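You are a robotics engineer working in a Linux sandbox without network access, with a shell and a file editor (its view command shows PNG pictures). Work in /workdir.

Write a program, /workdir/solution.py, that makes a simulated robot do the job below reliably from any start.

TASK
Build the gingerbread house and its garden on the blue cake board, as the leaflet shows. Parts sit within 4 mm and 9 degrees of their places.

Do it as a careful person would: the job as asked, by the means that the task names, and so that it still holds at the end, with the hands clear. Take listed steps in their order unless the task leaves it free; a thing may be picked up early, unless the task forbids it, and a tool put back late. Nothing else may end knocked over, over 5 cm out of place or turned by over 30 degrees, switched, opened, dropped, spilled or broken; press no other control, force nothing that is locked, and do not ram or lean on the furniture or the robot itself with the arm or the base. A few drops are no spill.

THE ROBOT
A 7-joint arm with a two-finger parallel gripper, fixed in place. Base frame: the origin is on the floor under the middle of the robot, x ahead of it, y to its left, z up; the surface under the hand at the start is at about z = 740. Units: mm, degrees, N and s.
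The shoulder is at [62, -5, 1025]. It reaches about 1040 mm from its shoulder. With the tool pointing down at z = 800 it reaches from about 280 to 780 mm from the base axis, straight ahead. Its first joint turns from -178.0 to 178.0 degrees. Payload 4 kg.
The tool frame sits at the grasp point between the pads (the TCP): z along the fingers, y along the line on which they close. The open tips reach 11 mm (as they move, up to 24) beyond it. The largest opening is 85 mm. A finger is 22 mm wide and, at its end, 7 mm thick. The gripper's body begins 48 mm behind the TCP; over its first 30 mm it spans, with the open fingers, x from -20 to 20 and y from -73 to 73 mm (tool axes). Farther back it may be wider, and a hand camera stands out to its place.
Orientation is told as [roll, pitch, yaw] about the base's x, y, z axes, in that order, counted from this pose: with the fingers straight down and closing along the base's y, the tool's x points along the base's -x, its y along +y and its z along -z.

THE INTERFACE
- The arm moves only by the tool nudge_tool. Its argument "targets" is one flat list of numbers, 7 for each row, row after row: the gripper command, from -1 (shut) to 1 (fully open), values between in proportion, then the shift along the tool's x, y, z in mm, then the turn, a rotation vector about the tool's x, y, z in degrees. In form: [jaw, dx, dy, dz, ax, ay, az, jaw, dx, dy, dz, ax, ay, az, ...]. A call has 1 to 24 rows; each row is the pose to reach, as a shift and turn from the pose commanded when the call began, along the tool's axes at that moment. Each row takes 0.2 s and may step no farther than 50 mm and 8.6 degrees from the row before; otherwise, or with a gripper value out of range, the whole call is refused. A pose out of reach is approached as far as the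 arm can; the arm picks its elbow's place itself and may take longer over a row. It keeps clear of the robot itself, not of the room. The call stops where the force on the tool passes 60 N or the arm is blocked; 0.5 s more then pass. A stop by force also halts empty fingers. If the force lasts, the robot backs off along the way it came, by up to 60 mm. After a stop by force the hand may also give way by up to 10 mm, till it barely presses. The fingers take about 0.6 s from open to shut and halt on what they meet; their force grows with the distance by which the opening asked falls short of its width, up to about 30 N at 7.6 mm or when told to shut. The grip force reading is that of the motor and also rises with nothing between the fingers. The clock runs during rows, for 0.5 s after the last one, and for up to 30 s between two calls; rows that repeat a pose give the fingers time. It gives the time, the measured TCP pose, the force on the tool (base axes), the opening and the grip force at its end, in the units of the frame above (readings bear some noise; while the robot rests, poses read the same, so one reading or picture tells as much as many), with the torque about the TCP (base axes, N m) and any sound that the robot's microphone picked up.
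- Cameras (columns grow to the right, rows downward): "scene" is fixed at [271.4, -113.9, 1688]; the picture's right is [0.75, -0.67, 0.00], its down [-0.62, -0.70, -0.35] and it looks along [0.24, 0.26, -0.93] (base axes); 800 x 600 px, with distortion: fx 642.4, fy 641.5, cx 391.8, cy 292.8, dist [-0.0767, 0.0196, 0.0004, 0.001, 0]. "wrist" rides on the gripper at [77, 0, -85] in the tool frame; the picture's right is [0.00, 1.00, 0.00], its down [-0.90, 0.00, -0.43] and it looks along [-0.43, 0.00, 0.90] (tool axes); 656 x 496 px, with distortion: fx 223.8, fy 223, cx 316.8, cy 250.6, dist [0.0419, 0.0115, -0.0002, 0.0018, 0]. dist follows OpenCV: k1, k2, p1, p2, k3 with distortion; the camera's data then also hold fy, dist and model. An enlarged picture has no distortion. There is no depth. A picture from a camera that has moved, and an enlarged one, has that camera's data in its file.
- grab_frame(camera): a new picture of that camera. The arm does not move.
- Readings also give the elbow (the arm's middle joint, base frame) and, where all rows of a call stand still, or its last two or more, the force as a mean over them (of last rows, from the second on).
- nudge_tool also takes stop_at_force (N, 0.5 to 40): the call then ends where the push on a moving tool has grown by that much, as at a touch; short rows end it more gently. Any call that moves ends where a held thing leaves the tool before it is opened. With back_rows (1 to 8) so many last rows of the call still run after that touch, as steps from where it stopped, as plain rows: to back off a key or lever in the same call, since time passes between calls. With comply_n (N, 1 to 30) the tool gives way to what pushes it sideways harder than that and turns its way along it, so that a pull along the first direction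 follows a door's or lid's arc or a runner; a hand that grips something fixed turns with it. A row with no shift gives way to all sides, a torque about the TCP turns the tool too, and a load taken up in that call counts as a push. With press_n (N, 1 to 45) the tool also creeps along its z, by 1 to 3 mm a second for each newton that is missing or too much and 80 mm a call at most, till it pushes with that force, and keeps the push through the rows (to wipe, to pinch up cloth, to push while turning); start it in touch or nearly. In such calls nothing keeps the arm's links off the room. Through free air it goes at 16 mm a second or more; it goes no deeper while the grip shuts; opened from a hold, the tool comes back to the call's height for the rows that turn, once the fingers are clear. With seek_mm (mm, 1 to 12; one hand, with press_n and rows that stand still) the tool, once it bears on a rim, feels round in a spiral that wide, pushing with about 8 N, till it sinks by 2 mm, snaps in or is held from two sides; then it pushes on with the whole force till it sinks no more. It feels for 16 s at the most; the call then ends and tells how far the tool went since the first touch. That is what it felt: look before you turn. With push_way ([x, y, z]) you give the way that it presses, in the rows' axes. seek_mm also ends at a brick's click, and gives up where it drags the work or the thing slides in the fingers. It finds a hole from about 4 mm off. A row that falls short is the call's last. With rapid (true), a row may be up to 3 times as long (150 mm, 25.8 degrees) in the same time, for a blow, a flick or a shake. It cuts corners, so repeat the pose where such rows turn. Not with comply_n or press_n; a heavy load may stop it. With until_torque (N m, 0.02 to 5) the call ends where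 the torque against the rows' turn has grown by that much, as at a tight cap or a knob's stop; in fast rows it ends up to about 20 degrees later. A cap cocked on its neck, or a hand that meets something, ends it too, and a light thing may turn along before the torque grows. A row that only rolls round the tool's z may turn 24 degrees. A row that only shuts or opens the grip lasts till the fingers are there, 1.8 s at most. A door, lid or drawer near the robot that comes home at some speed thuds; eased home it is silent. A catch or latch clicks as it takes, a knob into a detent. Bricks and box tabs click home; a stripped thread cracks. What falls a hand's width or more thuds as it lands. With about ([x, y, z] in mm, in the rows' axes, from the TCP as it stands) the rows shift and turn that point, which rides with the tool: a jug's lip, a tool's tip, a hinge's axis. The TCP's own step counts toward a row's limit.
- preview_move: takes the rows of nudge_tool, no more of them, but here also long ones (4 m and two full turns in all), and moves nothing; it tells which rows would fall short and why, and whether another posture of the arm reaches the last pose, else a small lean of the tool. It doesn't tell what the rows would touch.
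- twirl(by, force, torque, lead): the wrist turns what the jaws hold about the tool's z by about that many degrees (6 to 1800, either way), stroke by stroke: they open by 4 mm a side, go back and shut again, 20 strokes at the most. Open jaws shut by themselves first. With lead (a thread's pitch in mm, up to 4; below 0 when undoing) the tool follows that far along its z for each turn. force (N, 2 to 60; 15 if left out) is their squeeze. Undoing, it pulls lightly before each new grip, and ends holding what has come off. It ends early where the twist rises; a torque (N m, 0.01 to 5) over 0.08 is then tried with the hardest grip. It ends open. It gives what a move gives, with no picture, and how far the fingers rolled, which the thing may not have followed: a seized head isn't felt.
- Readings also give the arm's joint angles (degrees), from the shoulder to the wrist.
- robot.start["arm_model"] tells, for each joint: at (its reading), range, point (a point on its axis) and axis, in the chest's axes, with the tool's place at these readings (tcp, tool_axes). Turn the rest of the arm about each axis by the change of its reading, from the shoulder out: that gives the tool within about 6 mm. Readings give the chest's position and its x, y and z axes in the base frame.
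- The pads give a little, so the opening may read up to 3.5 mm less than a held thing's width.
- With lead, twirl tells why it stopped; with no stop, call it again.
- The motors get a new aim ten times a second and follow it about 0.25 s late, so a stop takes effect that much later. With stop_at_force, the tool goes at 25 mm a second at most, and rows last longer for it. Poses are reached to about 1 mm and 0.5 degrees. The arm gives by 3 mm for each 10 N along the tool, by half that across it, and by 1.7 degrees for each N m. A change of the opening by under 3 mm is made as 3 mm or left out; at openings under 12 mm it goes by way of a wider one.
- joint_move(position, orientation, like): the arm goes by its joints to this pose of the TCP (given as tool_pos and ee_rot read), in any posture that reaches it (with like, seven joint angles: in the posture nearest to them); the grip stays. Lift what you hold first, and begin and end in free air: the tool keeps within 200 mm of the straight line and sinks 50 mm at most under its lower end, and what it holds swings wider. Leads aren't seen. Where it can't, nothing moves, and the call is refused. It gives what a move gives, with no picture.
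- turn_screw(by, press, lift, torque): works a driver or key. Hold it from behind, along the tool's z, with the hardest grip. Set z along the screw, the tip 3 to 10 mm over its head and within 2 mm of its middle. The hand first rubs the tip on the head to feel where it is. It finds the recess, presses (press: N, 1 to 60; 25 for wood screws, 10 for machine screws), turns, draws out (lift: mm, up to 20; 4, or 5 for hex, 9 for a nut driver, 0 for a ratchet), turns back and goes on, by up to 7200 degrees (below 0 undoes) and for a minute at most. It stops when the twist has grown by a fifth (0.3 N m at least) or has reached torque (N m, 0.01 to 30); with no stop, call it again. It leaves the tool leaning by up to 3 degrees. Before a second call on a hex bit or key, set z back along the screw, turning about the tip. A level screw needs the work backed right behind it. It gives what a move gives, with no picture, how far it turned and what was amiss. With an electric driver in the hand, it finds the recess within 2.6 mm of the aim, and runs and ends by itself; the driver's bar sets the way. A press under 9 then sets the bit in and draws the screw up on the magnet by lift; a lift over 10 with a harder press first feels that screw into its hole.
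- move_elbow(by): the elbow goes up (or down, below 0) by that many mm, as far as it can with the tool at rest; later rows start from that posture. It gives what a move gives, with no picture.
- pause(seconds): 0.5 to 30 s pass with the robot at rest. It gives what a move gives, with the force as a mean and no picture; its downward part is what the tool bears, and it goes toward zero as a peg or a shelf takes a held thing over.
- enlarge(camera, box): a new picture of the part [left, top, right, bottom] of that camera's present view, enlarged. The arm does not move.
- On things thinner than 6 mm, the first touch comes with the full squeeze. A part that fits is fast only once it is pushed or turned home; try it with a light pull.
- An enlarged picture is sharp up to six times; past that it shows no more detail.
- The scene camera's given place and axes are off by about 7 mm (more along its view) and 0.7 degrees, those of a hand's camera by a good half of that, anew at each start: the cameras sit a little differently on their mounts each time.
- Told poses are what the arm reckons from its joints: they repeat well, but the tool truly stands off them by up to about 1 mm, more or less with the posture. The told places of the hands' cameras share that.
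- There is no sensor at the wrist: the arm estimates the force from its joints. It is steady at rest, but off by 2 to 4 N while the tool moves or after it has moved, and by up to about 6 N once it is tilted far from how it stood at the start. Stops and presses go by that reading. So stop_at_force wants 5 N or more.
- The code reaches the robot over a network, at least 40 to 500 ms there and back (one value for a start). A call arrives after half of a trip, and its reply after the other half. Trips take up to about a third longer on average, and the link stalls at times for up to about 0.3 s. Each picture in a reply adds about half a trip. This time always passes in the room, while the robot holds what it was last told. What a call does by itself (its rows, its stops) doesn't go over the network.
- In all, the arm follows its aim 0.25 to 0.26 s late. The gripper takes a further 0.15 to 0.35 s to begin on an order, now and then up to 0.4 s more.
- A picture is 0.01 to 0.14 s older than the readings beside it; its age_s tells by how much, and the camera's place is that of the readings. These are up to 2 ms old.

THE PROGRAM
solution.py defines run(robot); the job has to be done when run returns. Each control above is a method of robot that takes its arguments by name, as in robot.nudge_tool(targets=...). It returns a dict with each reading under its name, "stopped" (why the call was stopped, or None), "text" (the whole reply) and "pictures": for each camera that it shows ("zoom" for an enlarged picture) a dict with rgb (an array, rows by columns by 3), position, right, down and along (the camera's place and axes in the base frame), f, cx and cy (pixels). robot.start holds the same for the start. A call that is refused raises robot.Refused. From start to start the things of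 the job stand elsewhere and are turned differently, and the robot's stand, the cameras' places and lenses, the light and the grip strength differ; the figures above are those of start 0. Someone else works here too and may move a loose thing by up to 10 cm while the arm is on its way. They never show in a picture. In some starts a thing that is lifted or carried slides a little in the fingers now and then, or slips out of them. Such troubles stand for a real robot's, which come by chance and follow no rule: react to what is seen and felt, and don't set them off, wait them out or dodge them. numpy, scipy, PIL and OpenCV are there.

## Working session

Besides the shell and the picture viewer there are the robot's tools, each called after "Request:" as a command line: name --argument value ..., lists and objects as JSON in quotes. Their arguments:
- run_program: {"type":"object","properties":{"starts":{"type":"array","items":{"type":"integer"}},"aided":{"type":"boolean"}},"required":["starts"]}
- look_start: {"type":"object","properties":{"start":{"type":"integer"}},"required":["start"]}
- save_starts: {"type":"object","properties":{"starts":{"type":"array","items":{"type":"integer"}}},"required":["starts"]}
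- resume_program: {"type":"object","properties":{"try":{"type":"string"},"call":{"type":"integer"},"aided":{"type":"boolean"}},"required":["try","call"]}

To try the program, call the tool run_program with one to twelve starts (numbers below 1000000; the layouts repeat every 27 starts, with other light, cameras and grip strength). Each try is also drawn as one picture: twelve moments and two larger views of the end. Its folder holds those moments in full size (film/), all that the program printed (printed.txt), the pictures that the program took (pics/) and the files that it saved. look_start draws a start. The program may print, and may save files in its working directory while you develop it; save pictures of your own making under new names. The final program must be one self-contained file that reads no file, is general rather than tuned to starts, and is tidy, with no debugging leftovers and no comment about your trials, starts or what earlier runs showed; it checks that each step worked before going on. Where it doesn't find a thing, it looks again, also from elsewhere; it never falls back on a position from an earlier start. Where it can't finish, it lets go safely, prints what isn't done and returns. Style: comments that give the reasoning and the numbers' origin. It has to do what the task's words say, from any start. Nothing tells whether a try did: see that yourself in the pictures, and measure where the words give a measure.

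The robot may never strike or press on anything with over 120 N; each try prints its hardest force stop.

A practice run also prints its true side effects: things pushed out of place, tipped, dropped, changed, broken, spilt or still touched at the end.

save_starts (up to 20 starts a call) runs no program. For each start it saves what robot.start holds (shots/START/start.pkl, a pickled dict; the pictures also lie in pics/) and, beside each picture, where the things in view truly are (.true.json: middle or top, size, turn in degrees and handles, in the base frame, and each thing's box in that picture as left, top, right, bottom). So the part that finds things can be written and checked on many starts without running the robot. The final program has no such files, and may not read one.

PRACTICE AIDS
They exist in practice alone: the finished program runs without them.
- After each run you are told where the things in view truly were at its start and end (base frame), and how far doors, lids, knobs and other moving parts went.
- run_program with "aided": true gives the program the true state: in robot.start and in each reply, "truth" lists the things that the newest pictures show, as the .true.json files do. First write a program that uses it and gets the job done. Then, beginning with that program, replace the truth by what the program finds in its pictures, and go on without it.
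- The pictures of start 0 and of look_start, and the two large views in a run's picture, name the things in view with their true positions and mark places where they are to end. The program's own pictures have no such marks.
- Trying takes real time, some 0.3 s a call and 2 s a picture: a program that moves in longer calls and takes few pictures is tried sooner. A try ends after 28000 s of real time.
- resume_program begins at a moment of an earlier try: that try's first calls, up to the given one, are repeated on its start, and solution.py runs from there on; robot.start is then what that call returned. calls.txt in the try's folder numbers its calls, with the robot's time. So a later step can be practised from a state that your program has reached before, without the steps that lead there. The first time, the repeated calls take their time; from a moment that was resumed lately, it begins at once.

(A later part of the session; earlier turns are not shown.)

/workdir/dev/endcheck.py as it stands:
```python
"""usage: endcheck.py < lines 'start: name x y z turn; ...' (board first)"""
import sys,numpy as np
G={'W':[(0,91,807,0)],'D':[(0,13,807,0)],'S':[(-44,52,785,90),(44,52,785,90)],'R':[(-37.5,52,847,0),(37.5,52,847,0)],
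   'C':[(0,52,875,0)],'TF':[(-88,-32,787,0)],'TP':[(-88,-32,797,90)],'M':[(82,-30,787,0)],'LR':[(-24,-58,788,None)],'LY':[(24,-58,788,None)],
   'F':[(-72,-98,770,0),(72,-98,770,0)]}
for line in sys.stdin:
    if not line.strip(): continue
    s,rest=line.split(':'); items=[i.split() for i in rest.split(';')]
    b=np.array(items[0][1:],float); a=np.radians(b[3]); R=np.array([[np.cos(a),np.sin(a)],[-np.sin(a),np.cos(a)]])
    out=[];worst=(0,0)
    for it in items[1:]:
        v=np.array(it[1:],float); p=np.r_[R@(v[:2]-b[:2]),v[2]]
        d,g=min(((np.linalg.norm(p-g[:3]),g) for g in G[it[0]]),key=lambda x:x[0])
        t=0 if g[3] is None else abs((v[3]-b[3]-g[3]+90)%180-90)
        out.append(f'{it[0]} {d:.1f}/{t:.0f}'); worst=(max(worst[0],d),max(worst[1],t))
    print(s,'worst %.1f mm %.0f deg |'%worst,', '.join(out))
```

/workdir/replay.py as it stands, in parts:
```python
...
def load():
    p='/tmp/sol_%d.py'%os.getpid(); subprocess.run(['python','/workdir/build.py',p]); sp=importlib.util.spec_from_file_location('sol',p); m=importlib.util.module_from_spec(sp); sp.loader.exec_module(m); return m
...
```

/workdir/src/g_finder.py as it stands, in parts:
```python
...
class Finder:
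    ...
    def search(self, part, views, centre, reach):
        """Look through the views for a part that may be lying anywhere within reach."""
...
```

View /workdir/runs/102_start2032/film.png

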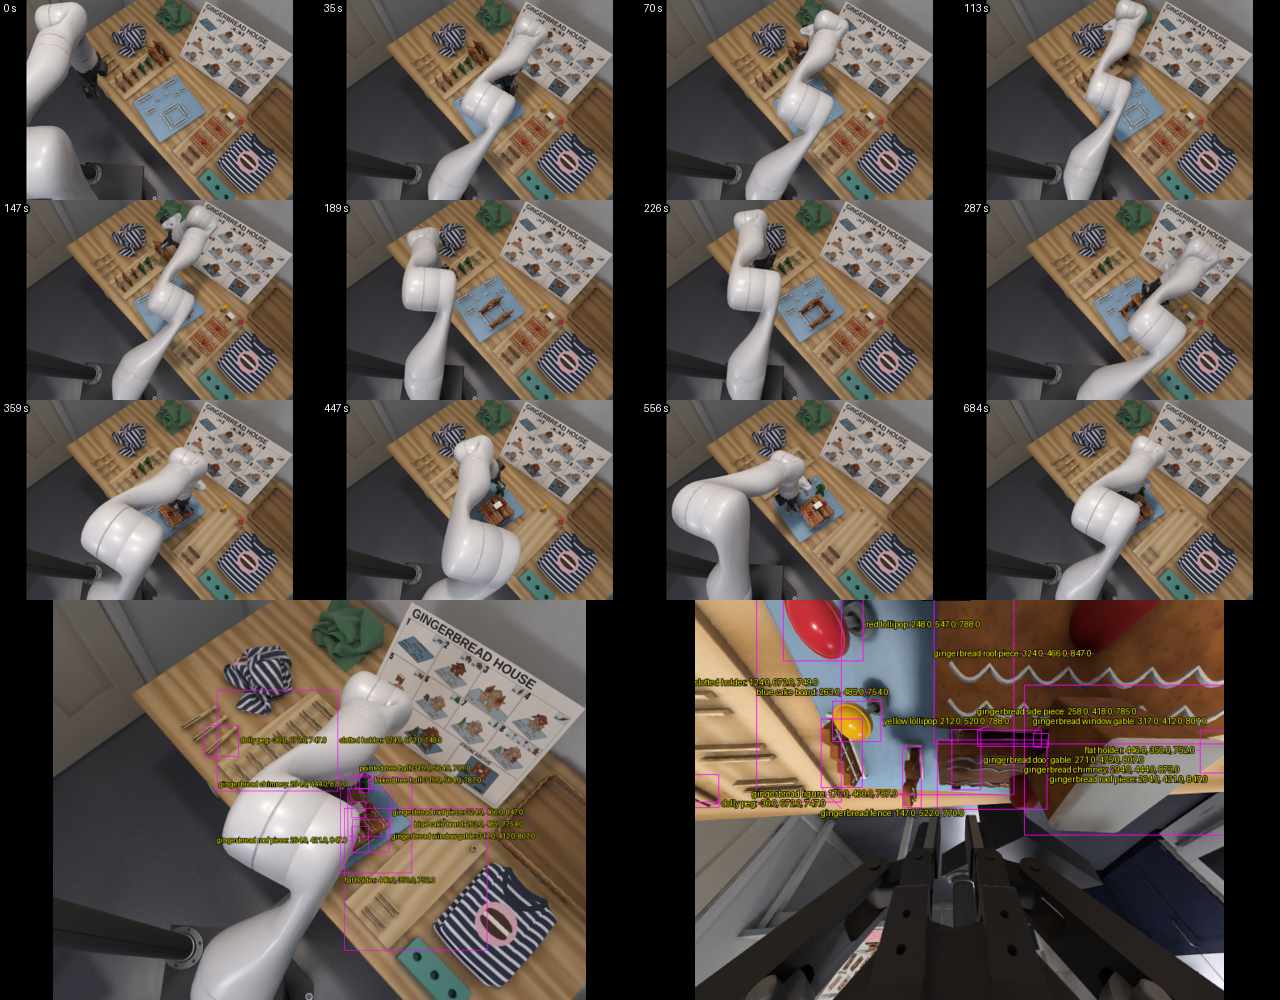

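Request:
run_program --starts '[2037,2038,2039,2040,2041,2042]'

```text
start 2037: the program ran to its end; ended at 684 s after 330 calls; force stops 0; side effects: none; picture: runs/103_start2037/film.png
truly, at the start (base frame, mm): blue cake board middle [421.0, 310.0, 754.0], turned 179.0 degrees; gingerbread window gable middle [582.0, 540.0, 803.0], turned -84.0 degrees; gingerbread door gable middle [627.0, 545.0, 803.0], turned -84.0 degrees; gingerbread side piece middle [359.0, 517.0, 781.0], turned -84.0 degrees; gingerbread side piece middle [403.0, 521.0, 781.0], turned -84.0 degrees; gingerbread roof piece middle [428.0, 82.0, 762.0], turned 0.0 degrees; gingerbread roof piece middle [520.0, 82.0, 762.0], turned 0.0 degrees; gingerbread chimney middle [644.0, 89.0, 763.0], turned -55.0 degrees; forked tree half middle [493.0, 531.0, 783.0], turned -84.0 degrees; pointed tree half middle [538.0, 536.0, 793.0], turned -84.0 degrees; gingerbread figure middle [448.0, 526.0, 783.0], turned -84.0 degrees; red lollipop middle [597.0, 35.0, 784.0], turned -90.0 degrees; yellow lollipop middle [599.0, 127.0, 784.0], turned -90.0 degrees; gingerbread fence middle [323.0, 82.0, 766.0], turned -90.0 degrees; gingerbread fence middle [365.0, 82.0, 766.0], turned -90.0 degrees; flat holder middle [463.0, 82.0, 752.0], turned -90.0 degrees
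truly, at the end (base frame, mm): blue cake board middle [421.0, 310.0, 754.0], turned 179.0 degrees; gingerbread window gable middle [419.0, 219.0, 807.0], turned 180.0 degrees; gingerbread door gable middle [421.0, 297.0, 807.0], turned 179.0 degrees; gingerbread roof piece middle [458.0, 257.0, 847.0], turned 179.0 degrees; gingerbread roof piece middle [383.0, 257.0, 847.0], turned -1.0 degrees; gingerbread chimney middle [420.0, 257.0, 875.0], turned -1.0 degrees; forked tree half middle [509.0, 340.0, 787.0], turned 179.0 degrees; pointed tree half middle [509.0, 341.0, 797.0], turned -91.0 degrees; gingerbread figure middle [339.0, 340.0, 787.0], turned 179.0 degrees; red lollipop middle [443.0, 366.0, 788.0], turned -46.0 degrees; yellow lollipop middle [395.0, 369.0, 788.0], turned -61.0 degrees; gingerbread fence middle [494.0, 406.0, 770.0], turned 179.0 degrees; gingerbread fence middle [349.0, 408.0, 770.0], turned 179.0 degrees; flat holder middle [463.0, 82.0, 752.0], turned -90.0 degrees; peg block middle [330.0, -80.0, 760.0], turned -90.0 degrees; folded t-shirt middle [513.0, -103.0, 771.0], turned -89.0 degrees
All parts are in their places.

start 2038: the program ran to its end; ended at 607 s after 273 calls; force stops 0; side effects: none; picture: runs/103_start2038/film.png
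truly, at the start (base frame, mm): blue cake board middle [475.0, 269.0, 754.0], turned 7.0 degrees; gingerbread window gable middle [583.0, 500.0, 803.0], turned -89.0 degrees; gingerbread door gable middle [628.0, 501.0, 803.0], turned -89.0 degrees; gingerbread side piece middle [358.0, 497.0, 781.0], turned -89.0 degrees; gingerbread side piece middle [403.0, 497.0, 781.0], turned -89.0 degrees; gingerbread roof piece middle [478.0, 32.0, 762.0], turned 0.0 degrees; gingerbread roof piece middle [570.0, 32.0, 762.0], turned 0.0 degrees; gingerbread chimney middle [648.0, 32.0, 768.0], turned -90.0 degrees; forked tree half middle [493.0, 499.0, 783.0], turned -89.0 degrees; pointed tree half middle [538.0, 500.0, 793.0], turned -89.0 degrees; gingerbread figure middle [448.0, 498.0, 783.0], turned -89.0 degrees; red lollipop middle [687.0, 106.0, 748.0], turned 37.0 degrees; yellow lollipop middle [650.0, 77.0, 784.0], turned -90.0 degrees; gingerbread fence middle [373.0, 32.0, 766.0], turned -90.0 degrees; gingerbread fence middle [415.0, 32.0, 766.0], turned -90.0 degrees; slotted holder middle [493.0, 499.0, 749.0], turned -89.0 degrees
truly, at the end (base frame, mm): blue cake board middle [475.0, 269.0, 754.0], turned 7.0 degrees; gingerbread window gable middle [464.0, 359.0, 807.0], turned -173.0 degrees; gingerbread door gable middle [474.0, 282.0, 807.0], turned -173.0 degrees; gingerbread side piece middle [425.0, 315.0, 785.0], turned -83.0 degrees; gingerbread side piece middle [512.0, 327.0, 785.0], turned -83.0 degrees; gingerbread roof piece middle [432.0, 316.0, 847.0], turned 7.0 degrees; gingerbread roof piece middle [506.0, 325.0, 847.0], turned 7.0 degrees; gingerbread chimney middle [469.0, 320.0, 875.0], turned -173.0 degrees; forked tree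 half middle [391.0, 226.0, 787.0], turned -173.0 degrees; pointed tree half middle [391.0, 226.0, 797.0], turned -83.0 degrees; gingerbread figure middle [559.0, 249.0, 787.0], turned -174.0 degrees; red lollipop middle [458.0, 209.0, 788.0], turned -172.0 degrees; yellow lollipop middle [504.0, 215.0, 788.0], turned -68.0 degrees; gingerbread fence middle [415.0, 163.0, 770.0], turned -173.0 degrees; gingerbread fence middle [557.0, 180.0, 770.0], turned -173.0 degrees
All parts are in their places.

start 2039: the program ran to its end; ended at 668 s after 341 calls; force stops 0; side effects: none; picture: runs/103_start2039/film.png
truly, at the start (base frame, mm): blue cake board middle [583.0, 222.0, 754.0], turned -91.0 degrees; gingerbread window gable middle [641.0, 445.0, 803.0], turned -91.0 degrees; gingerbread door gable middle [686.0, 444.0, 803.0], turned -91.0 degrees; gingerbread side piece middle [416.0, 447.0, 781.0], turned -91.0 degrees; gingerbread side piece middle [461.0, 447.0, 781.0], turned -91.0 degrees; gingerbread roof piece middle [510.0, -6.0, 762.0], turned -3.0 degrees; gingerbread roof piece middle [602.0, -11.0, 762.0], turned -3.0 degrees; gingerbread chimney middle [666.0, -12.0, 768.0], turned 5.0 degrees; forked tree half middle [551.0, 446.0, 783.0], turned -91.0 degrees; pointed tree half middle [596.0, 445.0, 793.0], turned -91.0 degrees; gingerbread figure middle [506.0, 446.0, 783.0], turned -91.0 degrees; red lollipop middle [676.0, -63.0, 784.0], turned -93.0 degrees; yellow lollipop middle [706.0, 39.0, 753.0], turned 152.0 degrees; gingerbread fence middle [405.0, -1.0, 766.0], turned -93.0 degrees; gingerbread fence middle [447.0, -3.0, 766.0], turned -93.0 degrees; flat holder middle [545.0, -8.0, 752.0], turned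 -93.0 degrees
truly, at the end (base frame, mm): blue cake board middle [583.0, 222.0, 754.0], turned -91.0 degrees; gingerbread window gable middle [674.0, 220.0, 807.0], turned -91.0 degrees; gingerbread door gable middle [596.0, 221.0, 807.0], turned -91.0 degrees; gingerbread roof piece middle [636.0, 258.0, 847.0], turned 89.0 degrees; gingerbread roof piece middle [635.0, 183.0, 847.0], turned 89.0 degrees; gingerbread chimney middle [635.0, 220.0, 875.0], turned 89.0 degrees; forked tree half middle [553.0, 310.0, 787.0], turned -91.0 degrees; pointed tree half middle [554.0, 311.0, 797.0], turned 179.0 degrees; gingerbread figure middle [552.0, 140.0, 787.0], turned -91.0 degrees; red lollipop middle [527.0, 250.0, 788.0], turned -61.0 degrees; yellow lollipop middle [522.0, 198.0, 788.0], turned 138.0 degrees; gingerbread fence middle [487.0, 296.0, 770.0], turned -91.0 degrees; gingerbread fence middle [484.0, 151.0, 770.0], turned -91.0 degrees
All parts are in their places.

start 2040: the program ran to its end; ended at 855 s after 338 calls; force stops 0; side effects: none; picture: runs/103_start2040/film.png
truly, at the start (base frame, mm): blue cake board middle [293.0, 524.0, 754.0], turned -43.0 degrees; gingerbread window gable middle [168.0, 729.0, 803.0], turned -46.0 degrees; gingerbread door gable middle [200.0, 760.0, 803.0], turned -46.0 degrees; gingerbread side piece middle [7.0, 571.0, 781.0], turned -46.0 degrees; gingerbread side piece middle [39.0, 603.0, 781.0], turned -46.0 degrees; gingerbread roof piece middle [386.0, 290.0, 762.0], turned 45.0 degrees; gingerbread roof piece middle [451.0, 355.0, 762.0], turned 45.0 degrees; gingerbread chimney middle [506.0, 410.0, 768.0], turned -45.0 degrees; forked tree half middle [104.0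, 666.0, 783.0], turned -46.0 degrees; pointed tree half middle [136.0, 697.0, 793.0], turned -46.0 degrees; gingerbread figure middle [71.0, 634.0, 783.0], turned -46.0 degrees; red lollipop middle [539.0, 376.0, 784.0], turned -45.0 degrees; yellow lollipop middle [498.0, 476.0, 752.0], turned 116.0 degrees; gingerbread fence middle [312.0, 216.0, 766.0], turned -45.0 degrees; gingerbread fence middle [341.0, 245.0, 766.0], turned -45.0 degrees; dolly peg middle [-72.0, 637.0, 747.0], turned -40.0 degrees
truly, at the end (base frame, mm): blue cake board middle [293.0, 524.0, 754.0], turned -43.0 degrees; gingerbread window gable middle [356.0, 590.0, 807.0], turned -43.0 degrees; gingerbread door gable middle [302.0, 533.0, 807.0], turned -43.0 degrees; gingerbread roof piece middle [302.0, 588.0, 847.0], turned 137.0 degrees; gingerbread roof piece middle [357.0, 537.0, 847.0], turned 137.0 degrees; gingerbread chimney middle [329.0, 562.0, 875.0], turned -43.0 degrees; forked tree half middle [208.0, 561.0, 787.0], turned -43.0 degrees; pointed tree half middle [208.0, 562.0, 797.0], turned -133.0 degrees; gingerbread figure middle [333.0, 445.0, 787.0], turned -43.0 degrees; red lollipop middle [236.0, 500.0, 788.0], turned 1.0 degrees; yellow lollipop middle [271.0, 466.0, 788.0], turned 132.0 degrees; gingerbread fence middle [173.0, 503.0, 770.0], turned 137.0 degrees; gingerbread fence middle [279.0, 404.0, 770.0], turned 137.0 degrees; dolly peg middle [-72.0, 637.0, 747.0], turned -40.0 degrees
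looking again: the arm fell short of its aim: stopped in row 7: the arm was blocked (arm near the robot's body); the commanded pose is now the measured one
chimney: it isn't where it was
All parts are in their places.

start 2041: the program ran to its end; ended at 657 s after 279 calls; force stops 0; side effects: none; picture: runs/103_start2041/film.png
truly, at the start (base frame, mm): blue cake board middle [537.0, 121.0, 754.0], turned -88.0 degrees; gingerbread window gable middle [603.0, 338.0, 803.0], turned -90.0 degrees; gingerbread door gable middle [648.0, 338.0, 803.0], turned -90.0 degrees; gingerbread side piece middle [378.0, 338.0, 781.0], turned -90.0 degrees; gingerbread side piece middle [423.0, 338.0, 781.0], turned -90.0 degrees; gingerbread roof piece middle [496.0, -112.0, 762.0], turned 1.0 degrees; gingerbread roof piece middle [588.0, -111.0, 762.0], turned 1.0 degrees; gingerbread chimney middle [666.0, -109.0, 768.0], turned -89.0 degrees; forked tree half middle [513.0, 338.0, 783.0], turned -90.0 degrees; pointed tree half middle [558.0, 338.0, 793.0], turned -90.0 degrees; gingerbread figure middle [468.0, 338.0, 783.0], turned -90.0 degrees; red lollipop middle [666.0, -157.0, 784.0], turned -89.0 degrees; yellow lollipop middle [667.0, -64.0, 784.0], turned -89.0 degrees; gingerbread fence middle [391.0, -114.0, 766.0], turned -89.0 degrees; gingerbread fence middle [433.0, -113.0, 766.0], turned -89.0 degrees; dolly peg middle [400.0, 451.0, 747.0], turned -85.0 degrees
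truly, at the end (base frame, mm): blue cake board middle [537.0, 121.0, 754.0], turned -88.0 degrees; gingerbread window gable middle [628.0, 124.0, 807.0], turned -88.0 degrees; gingerbread door gable middle [551.0, 121.0, 807.0], turned -88.0 degrees; gingerbread side piece middle [592.0, 79.0, 785.0], turned -178.0 degrees; gingerbread roof piece middle [590.0, 160.0, 847.0], turned -88.0 degrees; gingerbread roof piece middle [593.0, 85.0, 847.0], turned 92.0 degrees; gingerbread chimney middle [589.0, 123.0, 875.0], turned 92.0 degrees; forked tree half middle [503.0, 208.0, 787.0], turned -88.0 degrees; pointed tree half middle [503.0, 208.0, 797.0], turned -178.0 degrees; gingerbread figure middle [510.0, 37.0, 787.0], turned -88.0 degrees; red lollipop middle [481.0, 144.0, 788.0], turned -58.0 degrees; yellow lollipop middle [483.0, 96.0, 788.0], turned -58.0 degrees; gingerbread fence middle [437.0, 189.0, 770.0], turned 92.0 degrees; gingerbread fence middle [442.0, 46.0, 770.0], turned 92.0 degrees; slotted holder middle [513.0, 338.0, 749.0], turned -90.0 degrees; dolly peg middle [400.0, 451.0, 747.0], turned -85.0 degrees
All parts are in their places.

start 2042: the program ran to its end; ended at 732 s after 329 calls; force stops 0; side effects: none; picture: runs/103_start2042/film.png
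truly, at the start (base frame, mm): blue cake board middle [238.0, 464.0, 754.0], turned 38.0 degrees; gingerbread window gable middle [160.0, 700.0, 803.0], turned -47.0 degrees; gingerbread door gable middle [193.0, 731.0, 803.0], turned -47.0 degrees; gingerbread side piece middle [-4.0, 546.0, 781.0], turned -47.0 degrees; gingerbread side piece middle [28.0, 577.0, 781.0], turned -47.0 degrees; gingerbread roof piece middle [386.0, 290.0, 762.0], turned 45.0 degrees; gingerbread roof piece middle [451.0, 355.0, 762.0], turned 45.0 degrees; gingerbread chimney middle [551.0, 424.0, 758.0], turned -45.0 degrees; forked tree half middle [94.0, 638.0, 783.0], turned -47.0 degrees; pointed tree half middle [127.0, 669.0, 793.0], turned -47.0 degrees; gingerbread figure middle [61.0, 608.0, 783.0], turned -47.0 degrees; red lollipop middle [508.0, 463.0, 752.0], turned 143.0 degrees; yellow lollipop middle [486.0, 411.0, 760.0], turned 119.0 degrees; gingerbread fence middle [312.0, 216.0, 766.0], turned -45.0 degrees; gingerbread fence middle [341.0, 245.0, 766.0], turned -45.0 degrees; flat holder middle [411.0, 315.0, 752.0], turned -45.0 degrees
truly, at the end (base frame, mm): blue cake board middle [238.0, 464.0, 754.0], turned 38.0 degrees; gingerbread window gable middle [181.0, 536.0, 807.0], turned -142.0 degrees; gingerbread door gable middle [230.0, 474.0, 807.0], turned -142.0 degrees; gingerbread side piece middle [171.0, 478.0, 785.0], turned -52.0 degrees; gingerbread side piece middle [241.0, 533.0, 785.0], turned -52.0 degrees; gingerbread roof piece middle [176.0, 482.0, 847.0], turned 38.0 degrees; gingerbread roof piece middle [236.0, 527.0, 847.0], turned 38.0 degrees; gingerbread chimney middle [206.0, 504.0, 875.0], turned 38.0 degrees; forked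 tree half middle [188.0, 384.0, 787.0], turned -142.0 degrees; pointed tree half middle [188.0, 385.0, 797.0], turned -52.0 degrees; gingerbread figure middle [321.0, 490.0, 787.0], turned -142.0 degrees; red lollipop middle [255.0, 403.0, 788.0], turned -92.0 degrees; yellow lollipop middle [295.0, 434.0, 788.0], turned -105.0 degrees; gingerbread fence middle [241.0, 343.0, 770.0], turned 38.0 degrees; gingerbread fence middle [355.0, 431.0, 770.0], turned 38.0 degrees; slotted holder middle [94.0, 638.0, 749.0], turned -47.0 degrees
All parts are in their places.
```

```bash
cd /workdir && python dev/endcheck.py <<'EOF'
2037: B 421 310 754 179; W 419 219 807 180; D 421 297 807 179; R 458 257 847 179; R 383 257 847 -1; C 420 257 875 -1; TF 509 340 787 179; TP 509 341 797 -91; M 339 340 787 179; LR 443 366 788 0; LY 395 369 788 0; F 494 406 770 179; F 349 408 770 179
2038: B 475 269 754 7; W 464 359 807 -173; D 474 282 807 -173; S 425 315 785 -83; S 512 327 785 -83; R 432 316 847 7; R 506 325 847 7; C 469 320 875 -173; TF 391 226 787 -173; TP 391 226 797 -83; M 559 249 787 -174; LR 458 209 788 0; LY 504 215 788 0; F 415 163 770 -173; F 557 180 770 -173
2039: B 583 222 754 -91; W 674 220 807 -91; D 596 221 807 -91; R 636 258 847 89; R 635 183 847 89; C 635 220 875 89; TF 553 310 787 -91; TP 554 311 797 179; M 552 140 787 -91; LR 527 250 788 0; LY 522 198 788 0; F 487 296 770 -91; F 484 151 770 -91
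2040: B 293 524 754 -43; W 356 590 807 -43; D 302 533 807 -43; R 302 588 847 137; R 357 537 847 137; C 329 562 875 -43; TF 208 561 787 -43; TP 208 562 797 -133; M 333 445 787 -43; LR 236 500 788 0; LY 271 466 788 0; F 173 503 770 137; F 279 404 770 137
2041: B 537 121 754 -88; W 628 124 807 -88; D 551 121 807 -88; S 592 79 785 -178; R 590 160 847 -88; R 593 85 847 92; C 589 123 875 92; TF 503 208 787 -88; TP 503 208 797 -178; M 510 37 787 -88; LR 481 144 788 0; LY 483 96 788 0; F 437 189 770 92; F 442 46 770 92
2042: B 238 464 754 38; W 181 536 807 -142; D 230 474 807 -142; S 171 478 785 -52; S 241 533 785 -52; R 176 482 847 38; R 236 527 847 38; C 206 504 875 38; TF 188 384 787 -142; TP 188 385 797 -52; M 321 490 787 -142; LR 255 403 788 0; LY 295 434 788 0; F 241 343 770 38; F 355 431 770 38
EOF
grep -n -i -E "socket|STICK|lollipop" src/b_models.py src/e_parts.py | head -50; tail -4 runs/102_start2032/calls.txt | cut -c1-300; ls runs/102_start2032 | head; ls shots | head -3
```

```text
2037 worst 3.4 mm 1 deg | W 0.4/1, D 0.2/0, R 0.5/0, R 1.7/0, C 1.0/0, TF 0.7/0, TP 0.8/0, M 1.5/0, LR 3.4/0, LY 3.1/0, F 1.0/0, F 2.1/0
2038 worst 2.0 mm 1 deg | W 0.3/0, D 0.6/0, S 0.3/0, S 1.1/0, R 0.6/0, R 0.2/0, C 0.7/0, TF 0.8/0, TP 0.8/0, M 1.1/1, LR 0.6/0, LY 2.0/0, F 0.5/0, F 1.5/0
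2039 worst 3.4 mm 0 deg | W 0.4/0, D 0.8/0, R 0.7/0, R 0.9/0, C 1.1/0, TF 0.7/0, TP 1.5/0, M 0.7/0, LR 3.4/0, LY 2.8/0, F 0.8/0, F 0.8/0
2040 worst 2.1 mm 0 deg | W 1.1/0, D 0.5/0, R 1.0/0, R 1.2/0, C 0.5/0, TF 1.2/0, TP 1.8/0, M 1.2/0, LR 2.1/0, LY 0.8/0, F 1.6/0, F 0.8/0
2041 worst 3.3 mm 0 deg | W 0.2/0, D 1.1/0, S 1.5/0, R 2.4/0, R 2.7/0, C 0.2/0, TF 1.1/0, TP 1.1/0, M 1.0/0, LR 3.0/0, LY 3.3/0, F 0.7/0, F 0.6/0
2042 worst 2.6 mm 0 deg | W 1.0/0, D 0.2/0, S 0.3/0, S 1.0/0, R 0.4/0, R 1.2/0, C 1.0/0, TF 0.7/0, TP 0.5/0, M 0.8/0, LR 0.6/0, LY 2.6/0, F 0.8/0, F 0.1/0
src/b_models.py:66:SOCKET_TOP = 14.4
src/b_models.py:84:def socket(at, colour):
src/b_models.py:85:    return [Shape([(2.8, 0), (7.7, 0), (6.5, SOCKET_TOP), (3.9, SOCKET_TOP), (2.8, 10.7)], None, colour, at)]
src/b_models.py:95:SOCKETS = [pose((x, -58, 0)) for x in (-24, 24)]
src/b_models.py:107:    + [socket(at, "white") for at in SOCKETS], []))
src/b_models.py:115:STICK_RESTS = [pose((135, y, 0)) for y in (-46, 46)]
src/b_models.py:118:                                 + [socket(at, "wood") for at in STICK_RESTS], []))
src/b_models.py:127:STICK = 57.0       # from the middle of a lollipop's head to the end of its stick
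src/b_models.py:143:def lollipop(colour):
src/b_models.py:144:    """Its frame is at the middle of the head, with the stick along -z."""
src/b_models.py:146:    stick = Shape([(0, -STICK), (2, -STICK), (2, -9), (0, -9)], None, "white")
src/b_models.py:147:    return Solid([Ball(10.1, colour), band, stick])
src/e_parts.py:73:        """The same pose, but for a round part turned about its stick till its y is level."""
src/e_parts.py:85:        It is judged by its middle and its foot; a lollipop, which leans by up to 6 degrees in
src/e_parts.py:86:        its socket, by its stick's lower half."""
src/e_parts.py:87:        marks = [-0.75 * STICK * Z] if self.round else [self.solid.middle, 0 * Z]
src/e_parts.py:131:def lollipop_grips():
src/e_parts.py:132:    """The head can be held from any side but the stick's; in a tight spot, with the pads off
src/e_parts.py:133:    its middle and only 3 mm to spare on each side. The stick serves to fetch it out of a corner."""
src/e_parts.py:144:    # To be aimed at its socket, the stick's end must not be behind a finger or the head as the
src/e_parts.py:145:    # camera sees it; it comes out from behind the head at 14 degrees off the stick's line. Nor must
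src/e_parts.py:146:    # the stick be seen side on, which hides its lean toward the camera.
src/e_parts.py:147:    ends = apply(inv([grip.T for grip in held]), [(x, y, -STICK) for x in (-2, 2) for y in (-2, 2)])
src/e_parts.py:160:def lollipop_kind(colour):
src/e_parts.py:161:    # Lying, it rests on its head and on the end of its stick.
src/e_parts.py:162:    stances = [pose((0, 0, 11), y=90 - np.degrees(np.arcsin(9 / STICK)))]
src/e_parts.py:163:    return Kind(lollipop(colour), lollipop_grips(), stances, [34, 21], turn=15)
src/e_parts.py:247:    # Held under its outer pickets, a fence keeps a slanted hand clear of the lollipops.
src/e_parts.py:253:    head = pose((0, 0, STICK))
src/e_parts.py:264:        Part("red lollipop", lollipop_kind("red"), SOCKETS[0] @ head, flat, STICK_RESTS[0] @ head),
src/e_parts.py:265:        Part("yellow lollipop", lollipop_kind("yellow"), SOCKETS[1] @ head, flat, STICK_RESTS[1] @ head),
280 679.0 s nudge_tool
281 679.5 s enlarge
282 683.3 s nudge_tool
283 683.7 s enlarge
calls.txt
film
film.png
pics
printed.txt
solution.py
0
1
10
```

```bash
cd /workdir && cat src/i_builder.py
```

```text
from h_planner import *  # DEV

# ------------------------------------------------------------------ building

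TOUCH = 8.0        # N; the force reading itself wanders by up to 4 N while the arm moves
HOLDING = 0.45     # N; empty fingers read 0.3 N at most, and a gentle grip may relax to under 1 N
TRIES = 16         # moves, setbacks and recoveries allowed for one part


class Builder:
    def __init__(self, robot):
        self.arm = Arm(robot)
        self.bench = Bench(self.arm)
        self.finder, self.planner = Finder(self.bench), Planner(self.bench)
        self.jolts = 0            # how often the held part may have been shifted in the fingers
        self.doubts = collections.Counter()
        self.checked = False      # nothing has been touched since the last look at everything

    def take(self, part, grip):
        """Check on a part from just before it, and pick it up."""
        arm, bench = self.arm, self.bench
        arm.asked = grip.wide
        bench.travel(part.T @ grip.T @ STANDOFF)
        view = bench.look(bounds(part.solid, part.T, 15))
        seen = self.finder.confirm(part, view)
        log("take", true_off(part, part.T))  # DEV
        show("take " + part.name, [view], [(part.solid, part.T)])  # DEV
        if not seen:
            part.base = None
            raise Setback("it isn't where it was")
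        tool = part.T @ grip.T
        bench.grip, part.base = grip, None
        self.jolts, self.checked = 0, False
        arm.follow([tool @ STANDOFF @ pose(15 * Z), tool], 10, stop_at_force=TOUCH)
        if not arm.pinch(grip.width, grip.contact):
            raise Setback("the fingers didn't close on it")
        bench.held, bench.trued = part, False
        bench.gripped = bench.in_hand = inv(arm.T) @ part.T

    def target(self, part, move):
        """Where the part is to go. If it has to fit other parts, it follows them as they stand, 55 mm up."""
        place = move.place
        if move.base is self.bench.board and part.guides:
            offsets = [apply(inv(move.base.T) @ g.T, 55 * Z) - apply(g.goal, 55 * Z) for g in part.guides]
            place = shifted(place, np.mean(offsets, 0).clip(-2.5, 2.5) * part.follows)
        return move.base.T @ place

    def aim(self, part, move, height):
        """The tool's pose that has the held part so high over its place."""
        return shifted(self.target(part, move), height * Z) @ inv(self.bench.in_hand)

    def sight(self, part, move):
        """Measure the held part and its place in one picture, so that the camera's errors cancel."""
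        bench, finder = self.bench, self.finder
        place = move.base.T @ move.place
        view = bench.look(np.r_[bounds(part.solid, place, 25), bounds(part.solid, self.arm.T @ bench.in_hand)])
        seen = finder.check_hold(view)
        if self.arm.squeeze < HOLDING:
            raise Setback("it has slipped out of the fingers")
        # A part that can't be made out is taken anew, unless that has been tried before.
        if not seen and move.base is bench.board and self.doubts[part] < 2:
            show("put " + part.name, [view], [], bench)  # DEV
            self.doubts[part] += 1
            self.jolts += 1
            raise Setback("it doesn't sit in the fingers as it did")
        if move.base is bench.board:
            if not finder.check_board(view, place):
                raise Setback("the board isn't where it was")
            for guide in part.guides:
                finder.confirm(guide, view, (0.7, 0.25, 0.2, 0.25, 0.2, 0.25), 0.8)
        show("put " + part.name, [view], [(BOARD, bench.board.T)] + [(p.solid, p.T) for p in part.guides], bench)  # DEV

    def probe(self, part, move):
        """Put a lollipop's stick 8 mm into its socket, and see that it has gone in. One that
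        stands on the rim pushes the head up through the fingers with too little force to be felt."""
        arm, bench = self.arm, self.bench
        if not bench.trued:
            raise Setback("it has shifted in the fingers")
        arm.follow([self.aim(part, move, SOCKET_TOP - 8)], 6, stop_at_force=TOUCH)
        self.check_push()
        if not bench.trued:
            self.jolts += 1
            raise Setback("it has missed its socket")

    def look_at_load(self):
        bench = self.bench
        return bench.look(bounds(bench.held.solid, self.arm.T @ bench.in_hand, 15))

    def check_push(self):
        view = self.look_at_load()
        self.finder.check_hold(view, pushed=True)
        show("push", [view], [], self.bench)  # DEV

    def put(self, part, move):
        """Bring the held part down on its place, looking on the way, and see how it stands there."""
        arm, bench = self.arm, self.bench
        high, low = part.kind.stages
        planting = move.base is bench.board and part.kind.round
        if planting:
            bench.travel(bench.backdrop(self.aim(part, move, high)))
            self.finder.true_stick(self.look_at_load(), pushed=self.jolts > 0)
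        bench.travel(self.aim(part, move, high))
        self.sight(part, move)
        heights = [high - 2, low]
        for _ in range(3):
            arm.follow([self.aim(part, move, h) for h in heights], 10, stop_at_force=TOUCH)
            self.sight(part, move)
            distance, turn = apart(arm.T @ bench.in_hand, shifted(self.target(part, move), low * Z))
            log("off by", distance, turn)  # DEV
            if distance < 2 and turn < 2:
                break
            heights = [low]
        path = [self.aim(part, move, low - 1)]
        if planting:
            arm.follow(path, 6, stop_at_force=TOUCH)
            self.probe(part, move)
            path = []
        elif move.base is bench.board:
            path += list(self.planner.entry(part, self.target(part, move)))
        try:
            arm.follow([*path, self.aim(part, move, 0.3)], 6, stop_at_force=TOUCH)
        except Setback:
            # A touch this near to the seat is only the part arriving there.
            if apart(arm.T, self.aim(part, move, 0))[0] > 3:
                raise
        part.T = arm.T @ bench.in_hand
        log("seated", *part.kind.error(part.T, move.base.T @ move.place))  # DEV
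        self.let_go()
        self.finder.study(part, [bench.look(bounds(part.solid, part.T, 25))])
        log("left", *part.kind.error(part.T, move.base.T @ move.place), true_err(part, bench))  # DEV

    def let_go(self):
        arm, bench = self.arm, self.bench
        arm.jaw(bench.grip.wide)
        bench.held = bench.grip = None
        arm.follow([arm.aim @ STANDOFF], 15)

    def recover(self):
        """After a setback: get the hand clear, and see how things stand."""
        arm, bench = self.arm, self.bench
        if bench.held:
            # The arm stops where a part falls out. If it hasn't, the part was never lifted.
            last = arm.T @ bench.in_hand if arm.stopped else bench.held.T
            if arm.stopped:
                self.jolts += 1
                self.check_push()
            arm.send([arm.aim])
            if arm.squeeze < HOLDING:
                bench.held.last, bench.held.T = last, None
                self.let_go()
        elif bench.grip:
            self.let_go()
        self.finder.take_stock()
        self.checked = not bench.held

    def locate(self, part):
        if part.T is None:
            self.finder.seek(part)
        if part.base is not part.holder:
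            self.finder.study(part)

    def carry(self, part, move):
        if not move:
            raise Setback(f"no grip can move the {part.name}")
        # A grip that has been tried is a little less welcome the next time.
        self.planner.failures[part, move.grip] += 1
        if not self.bench.held:
            self.take(part, move.grip)
        self.put(part, move)

    def advance(self, part):
        """Make the next move with a part that isn't known to be in its place."""
        bench, planner = self.bench, self.planner
        if not bench.held:
            self.locate(part)
        blocker = planner.blocker(part)
        if bench.held:
            # After a jolt it is best put down, to be measured well and taken anew. If its grip doesn't
            # allow that, it is aimed again as it is held; the pads are long enough for two slides of 8 mm.
            onward = part is self.undone()[0] and not blocker and self.jolts <= 2 and planner.plan(part)
            self.carry(part, not self.jolts and onward or planner.aside(part) or onward or planner.anyhow(part))
        elif not bench.in_place(part):
            move = None if blocker else planner.plan(part)
            other = blocker or planner.hindrance(part, move.cost)
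            if other is None:
                # Where no whole way is in sight, any move may open one.
                self.carry(part, move or planner.aside(part))
            else:
                self.locate(other)
                if not bench.in_place(other):
                    self.carry(other, planner.aside(other))
        if bench.in_place(part):
            part.base = bench.board

    def undone(self):
        bench = self.bench
        return [p for p in bench.parts if p.base is not bench.board or not bench.in_place(p)]

    def survey(self):
        for attempt in range(3):
            try:
                return self.finder.survey()
            except TROUBLE as trouble:
                log("SETBACK survey", trouble)  # DEV
                if attempt == 2:
                    raise
                print(f"looking again: {trouble}")

    def build(self):
        """Work through the leaflet's steps, always on the first part that isn't in its place.
        The job is done when a last look from above, with the hand clear, finds none."""
        if STATE: self.survey = lambda: resume_state(self)  # DEV
        self.survey()
        if MODE == "drop": drop_test(self)  # DEV
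        if MODE == "flip": flip_test(self)  # DEV
        if MODE == "fault": fault_test(self)  # DEV
        if MODE == "fence": fence_test(self)  # DEV
        if MODE in ("survey", "lolli"): return {"survey": survey_only, "lolli": lolli_test}[MODE](self)  # DEV
        tries, shaken = collections.Counter(), False
        while self.undone() or not self.checked:
            part = self.bench.held or next(iter(self.undone()), None)
            tries[part] += 1
            if tries[part] > TRIES:
                raise Setback("too many setbacks")
            try:
                if shaken or part is None:
                    self.recover()
                    shaken = False
                else:
                    self.advance(part)
            except TROUBLE as trouble:
                print(f"{part.name if part else 'last look'}: {trouble}")
                log("SETBACK", part and part.name, trouble)  # DEV
                shaken = True

    def give_up(self):
        """Put down what is in the hand, if need be just as it is held, and move the hand up."""
        arm, bench, planner = self.arm, self.bench, self.planner
        if bench.held:
            with contextlib.suppress(*TROUBLE):
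                self.carry(bench.held, planner.aside(bench.held) or planner.anyhow(bench.held))
        with contextlib.suppress(*TROUBLE):
            if bench.held:
                # The hand may be beyond the table's edge, so it first goes over the flat holder.
                points = apply(arm.T, bench.moving_points())
                down = shifted(arm.T, bench.flat.T[:3, 3] - points[points[:, 2].argmin()])
                bench.travel(shifted(down, 70 * Z))
                with contextlib.suppress(Setback):
                    arm.follow([down], 6, stop_at_force=TOUCH)
            if bench.grip:
                self.let_go()
            arm.follow([arm.chain.drawn_in(shifted(arm.aim, 80 * Z))])


def run(robot):
    robot = Tape(robot) if type(robot).__name__ not in ("Replay", "Fake") else robot  # DEV
    builder = Builder(robot)
    _state["builder"], _state["bench"] = builder, builder.bench  # DEV
    try:
        builder.build()
        print("All parts are in their places.")
    except TROUBLE as trouble:
        builder.give_up()
        print(f"Stopped: {trouble}. Not in place: {', '.join(p.name for p in builder.undone())}.")
```

```bash
cd /workdir && ls shots/0 shots/0/pics; python - <<'EOF'
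import json,glob
f=sorted(glob.glob('shots/0/pics/*.true.json'))[0]
d=json.load(open(f))
items=d if isinstance(d,list) else d.get('things',d)
for it in items:
    if 'lolli' in json.dumps(it) or 'board' in json.dumps(it): print(it)
EOF
ls runs/102_start2032/pics | tail -8; grep -n "def true_err" -A22 src/z_dev.py; grep -n "def true_off" -A22 src/z_dev.py; sed -n 60,100p src/e_parts.py; grep -n "def take_stock" -A45 src/g_finder.py
```

```text
shots/0:
pics
start.pkl

shots/0/pics:
000_scene.json
000_scene.png
000_scene.true.json
000_wrist.json
000_wrist.png
000_wrist.true.json
{'name': 'blue cake board', 'centre': [528.0, 159.0, 754.0], 'size': [260.0, 235.0, 28.0], 'yaw': -86.0, 'tilt': 0, 'foot_top_z': [740.0, 768.0], 'box': [287, 191, 505, 394]}
{'name': 'red lollipop', 'centre': [582.0, -94.0, 758.0], 'size': [22.0, 22.0, 67.0], 'yaw': -14.0, 'tilt': 80, 'foot_top_z': [741.0, 774.0], 'box': [523, 358, 553, 396]}
{'name': 'yellow lollipop', 'centre': [599.0, -23.0, 784.0], 'size': [22.0, 22.0, 67.0], 'yaw': -90.0, 'tilt': 3, 'foot_top_z': [749.0, 818.0], 'box': [508, 318, 525, 336]}
319_zoom.json
319_zoom.png
321_zoom.json
321_zoom.png
323_zoom.json
323_zoom.png
325_zoom.json
325_zoom.png
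29:def true_err(part,bench):
30-    B=[t for t in _truth() if 'board' in t['name']]; c=[t for t in _truth() if _is(part,t)]
31-    if not B or not c: return ''
32-    B=pose((*B[0]['centre'][:2],BOARD_TOP),z=heading(bench.board.T)); g=apply(part.goal,part.solid.middle)
33-    t=min(c,key=lambda t:np.linalg.norm(apply(B,g)-t['centre']))
34-    return 'TRUE %s tilt %s'%(np.round(apply(inv(B),t['centre'])-g,1),t['tilt'])
35-def true_off(part,T):
36-    if T is None: return ''
37-    c=[t for t in _truth() if _is(part,t)]
38-    if not c: return ''
39-    t=min(c,key=lambda t:np.linalg.norm(apply(T,part.solid.middle)-t['centre']))
40-    return 'true-est %s tilt %s/%.0f yaw %s/%.0f'%(np.round(apply(inv(T),t['centre'])-part.solid.middle,1),t['tilt'],angle(T[:3,2],Z),t['yaw'],heading(T))
41-def show(tag,views,items,bench=None):
42-    if not _state.get('show'): return
43-    for v in views:
44-        im=np.ascontiguousarray((255*(v.rgb[...,::-1]/255)**.75).astype(np.uint8))
45-        sets=[(s,T,v,[x for i,x in enumerate(items) if i!=j],(0,255,0)) for j,(s,T) in enumerate(items)]
46-        if bench is not None and bench.held:
47-            b=copy.copy(v); b.screens=v.screens[:1]; sets.append((*bench.screens(v.T@inv(bench.arm.camera))[1],b,items,(255,0,255)))
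48-        for s,T,w,o,c in sets:
49-            if np.linalg.norm(v.project(apply(T,s.middle))-v.size/2)>2000: continue
50-            e=Edges(s,T,w,o)
51-            for uv,r in zip(v.project(apply(T,e.p)),e.rim):
35:def true_off(part,T):
36-    if T is None: return ''
37-    c=[t for t in _truth() if _is(part,t)]
38-    if not c: return ''
39-    t=min(c,key=lambda t:np.linalg.norm(apply(T,part.solid.middle)-t['centre']))
40-    return 'true-est %s tilt %s/%.0f yaw %s/%.0f'%(np.round(apply(inv(T),t['centre'])-part.solid.middle,1),t['tilt'],angle(T[:3,2],Z),t['yaw'],heading(T))
41-def show(tag,views,items,bench=None):
42-    if not _state.get('show'): return
43-    for v in views:
44-        im=np.ascontiguousarray((255*(v.rgb[...,::-1]/255)**.75).astype(np.uint8))
45-        sets=[(s,T,v,[x for i,x in enumerate(items) if i!=j],(0,255,0)) for j,(s,T) in enumerate(items)]
46-        if bench is not None and bench.held:
47-            b=copy.copy(v); b.screens=v.screens[:1]; sets.append((*bench.screens(v.T@inv(bench.arm.camera))[1],b,items,(255,0,255)))
48-        for s,T,w,o,c in sets:
49-            if np.linalg.norm(v.project(apply(T,s.middle))-v.size/2)>2000: continue
50-            e=Edges(s,T,w,o)
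51-            for uv,r in zip(v.project(apply(T,e.p)),e.rim):
52-                if r or c[0]: cv2.circle(im,tuple(int(x) for x in np.round(uv*8)),6,c if r else (255,255,0),-1,cv2.LINE_AA,3)
53-        cv2.imwrite(_state['dir']+'/%03d_%s.jpg'%(v.n,tag.replace(' ','_')),im)
54-def _plain(x):
55-    if isinstance(x,dict): return {k:_plain(v) for k,v in x.items() if k not in ('rgb','text')}
56-    if isinstance(x,(list,tuple)): return [_plain(v) for v in x]
57-    if isinstance(x,np.ndarray): return x.tolist()
    in which it may be put down there, and edgewise the ways it can stand in a holder's slot.
    flips are the turns that leave it looking the same, and stages the heights over its place
    at which it is looked at on the way down.
    """

    def __init__(self, solid, ways_to_hold, stances, stages, turn=180, steady=None, edgewise=()):
        self.solid, self.grips, self.stances, self.stages = solid, ways_to_hold, stances, stages
        self.steady, self.edgewise = steady or stances, edgewise
        self.colour = solid.shapes[0].colour
        self.flips = np.array([pose(z=yaw) for yaw in range(0, 360, turn)])
        self.round, self.flat = turn < 90, solid.high[1] < THICK

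    def plain(self, T):
        """The same pose, but for a round part turned about its stick till its y is level."""
        return T @ pose(z=np.degrees(np.arctan2(T[2, 1], T[2, 0]))) if self.round else T

    def tipped(self, T):
        """A pose, and the four that come of tipping the part by 6 degrees on its foot."""
        foot = pose(self.solid.low[2] * Z)
        lift = self.solid.high * np.sin(np.radians(6)) * (not self.round)
        tips = [pose(lift[0] * Z, y=turn) for turn in (-6, 6)] + [pose(lift[1] * Z, x=turn) for turn in (-6, 6)]
        return [T] + [T @ foot @ tip @ inv(foot) for tip in tips]

    def error(self, T, goal):
        """The distance and the turn from a pose to a goal, whichever way round the part is.
        It is judged by its middle and its foot; a lollipop, which leans by up to 6 degrees in
        its socket, by its stick's lower half."""
        marks = [-0.75 * STICK * Z] if self.round else [self.solid.middle, 0 * Z]
        distance = np.linalg.norm(apply(T, marks) - apply(goal, marks), axis=1).max()
        if self.round:
            return distance, angle(T[:3, 2], goal[:3, 2])
        return distance, min(apart(T, goal @ flip)[1] for flip in self.flips)


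def end_grips(point, width, way=-Z):
    """Grips across a plate's width, from a way along the plate or at a slant to it.
    Lying, it is only 7 mm high: slanted pads take it with their lower corners."""
    ends = (point, X, width, ENDS)
    return (grips(*ends, either_way(0, 12, 24), [7, 5], cost=2.5, way=way)
            + grips(*ends, either_way(35, 45, 55), [3, 2], [-8, 8], cost=2.5, way=way)
            + grips(*ends, either_way(90), [1.8], cost=2.5, way=way))
176:    def take_stock(self, views=None):
177-        """Check on everything from above, and look for what isn't where it was."""
178-        bench = self.bench
179-        if views is None:
180-            views = self.overview(bench.board.T[:3, 3])
181-            self.follow_board(views)
182-            for holder in (bench.slotted, bench.flat):
183-                self.follow_holder(holder, views)
184-        missing = []
185-        for part in bench.parts:
186-            if part is not bench.held and part.T is not None:
187-                found = self.refit(part, views)
188-                if found.quality > GOOD:
189-                    # What was measured from near by stands, unless the part seems to have moved.
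190-                    if part.base is not bench.board:
191-                        part.T = found.T
192-                    elif not stayed(part, found.T):
193-                        part.T, part.base = found.T, None
194-                # Built parts hide and shade each other, so it takes more to call one of them gone.
195-                elif found.count > 15 and found.quality < (0.25 if part.base is bench.board else GOOD):
196-                    missing.append((part, found.quality))
197-        for part, _ in missing:
198-            part.last, part.T, part.base = part.T, None, None
199-        for part in bench.parts:
200-            if part is not bench.held and part.T is None:
201-                self.search(part, views, bench.board.T[:3, 3], 450)
202-        for part, quality in missing:
203-            if part.T is None and quality > 0.25:
204-                part.T = part.last
205-        show("stock", views, bench.around(bench.leaflet))  # DEV
206-
207-    def follow_board(self, views):
208-        bench = self.bench
209-        found = fit(BOARD, bench.board.T, views, ON_TABLE, bench.around(bench.board, bench.leaflet), reach=5)
210-        log("board", found)  # DEV
211-        if found.quality > GOOD:
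212-            bench.move(bench.board, levelled(found.T, BOARD_TOP))
213-        elif not self.find_board(views, bench.board.T[:3, 3], 200):
214-            raise Setback("the board isn't to be seen")
215-
216-    def follow_holder(self, holder, views):
217-        """A holder is much the colour of the table, so it is found by the parts on it."""
218-        bench, parts = self.bench, [part for part in self.bench.parts if part.base is holder]
219-        if not parts:
220-            return
221-        packed = joined([(part.solid, inv(holder.T) @ part.T) for part in parts])
```

```bash
cd /workdir && python - <<'EOF'
import json,glob,re,collections,numpy as np
tl=collections.Counter()
for f in glob.glob('shots/*/pics/000_scene.true.json'):
    d=json.load(open(f)); items=d if isinstance(d,list) else d.get('things',d)
    for it in items:
        if 'lolli' in it['name'] and it['centre'][2]>780: tl[it['tilt']]+=1
print('tilt of lollipops standing in the holder',sorted(tl.items()))
rows=[]
for f in glob.glob('runs/*/printed.txt')+glob.glob('runs/*/log*.txt'):
    txt=open(f,errors='ignore').read().splitlines()
    for l in txt:
        m=re.search(r'left.*TRUE \[([^\]]*)\] tilt (\d+)',l)
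        if m:
            v=np.array(m.group(1).split(),float); t=int(m.group(2))
            if np.linalg.norm(v)<8: rows.append((t,np.linalg.norm(v[:2]),f,l))
by=collections.defaultdict(list)
for t,d,f,l in rows: by[t].append(d)
for t in sorted(by): print(t,len(by[t]),'mean %.1f max %.1f'%(np.mean(by[t]),max(by[t])))
EOF
for s in 102_start2057 102_start2032 102_start2036 103_start2041; do ls runs/$s/pics/*.json | tail -1 | xargs -I{} python -c "
import json;d=json.load(open('{}'));print('$s',[round(x) for x in d['position']],[round(x,2) for x in d['along']])"; done; grep -n "def overview" -A25 src/g_finder.py
```

```text
tilt of lollipops standing in the holder [(3, 36)]
0 773 mean 0.9 max 2.4
1 35 mean 1.0 max 2.0
2 22 mean 1.5 max 2.4
3 22 mean 2.0 max 2.8
4 43 mean 1.7 max 2.9
5 23 mean 2.4 max 3.1
6 53 mean 2.7 max 3.5
7 9 mean 0.8 max 1.4
10 1 mean 5.4 max 5.4
11 4 mean 4.3 max 5.0
37 9 mean 1.2 max 1.9
38 163 mean 1.1 max 2.9
102_start2057 [430, 273, 1205] [-0.08, -0.05, -1.0]
102_start2032 [297, 506, 929] [-0.55, -0.46, -0.7]
102_start2036 [290, 322, 1205] [-0.07, -0.08, -0.99]
103_start2041 [357, 246, 1205] [-0.08, -0.05, -1.0]
94:    def overview(self, spot):
95-        """Three wide pictures around a spot, from well above the leaflet's top."""
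96-        reach = np.clip(np.hypot(*spot[:2]) - 220, 390, 520)
97-        bearing = np.degrees(np.arctan2(spot[1], spot[0]))
98-        # The nearer end comes first, but the other one if the arm has just balked.
99-        way = 1 if (np.degrees(self.arm.q[0]) < bearing) != self.arm.cramped else -1
100-        views = []
101-        for turn in (-22, 0, 22):
102-            T = pose(z=bearing + way * turn) @ pose((reach, 0, TABLE_TOP + 360), z=180) @ DOWN @ pose(y=20)
103-            if self.bench.leaflet.T is None or self.arm.cramped:
104-                # Till it is known where the leaflet stands, and to go by the joints, the hand has to be above it.
105-                self.climb(T[2, 3])
106-                self.arm.unwind(T)
107-            self.bench.travel(T)
108-            views.append(self.bench.look(apply(T @ self.arm.camera, [(-78, -100, 100), (78, 15, 100)]), 0))
109-        return views
110-
111-    def spots_to_try(self):
112-        """Where the board may be: by the first pictures, by the scene camera once the arm
113-        has moved, and at last all around the front of the robot."""
114-        for picture in self.arm.robot.start["pictures"].values():
115-            yield blue_patch(picture)
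116-        for bearing in (0, 70, -70):
117-            yield apply(pose(z=bearing), 550 * X)
118-            yield blue_patch(self.arm.call("grab_frame", camera="scene")["pictures"]["scene"])
119-
```

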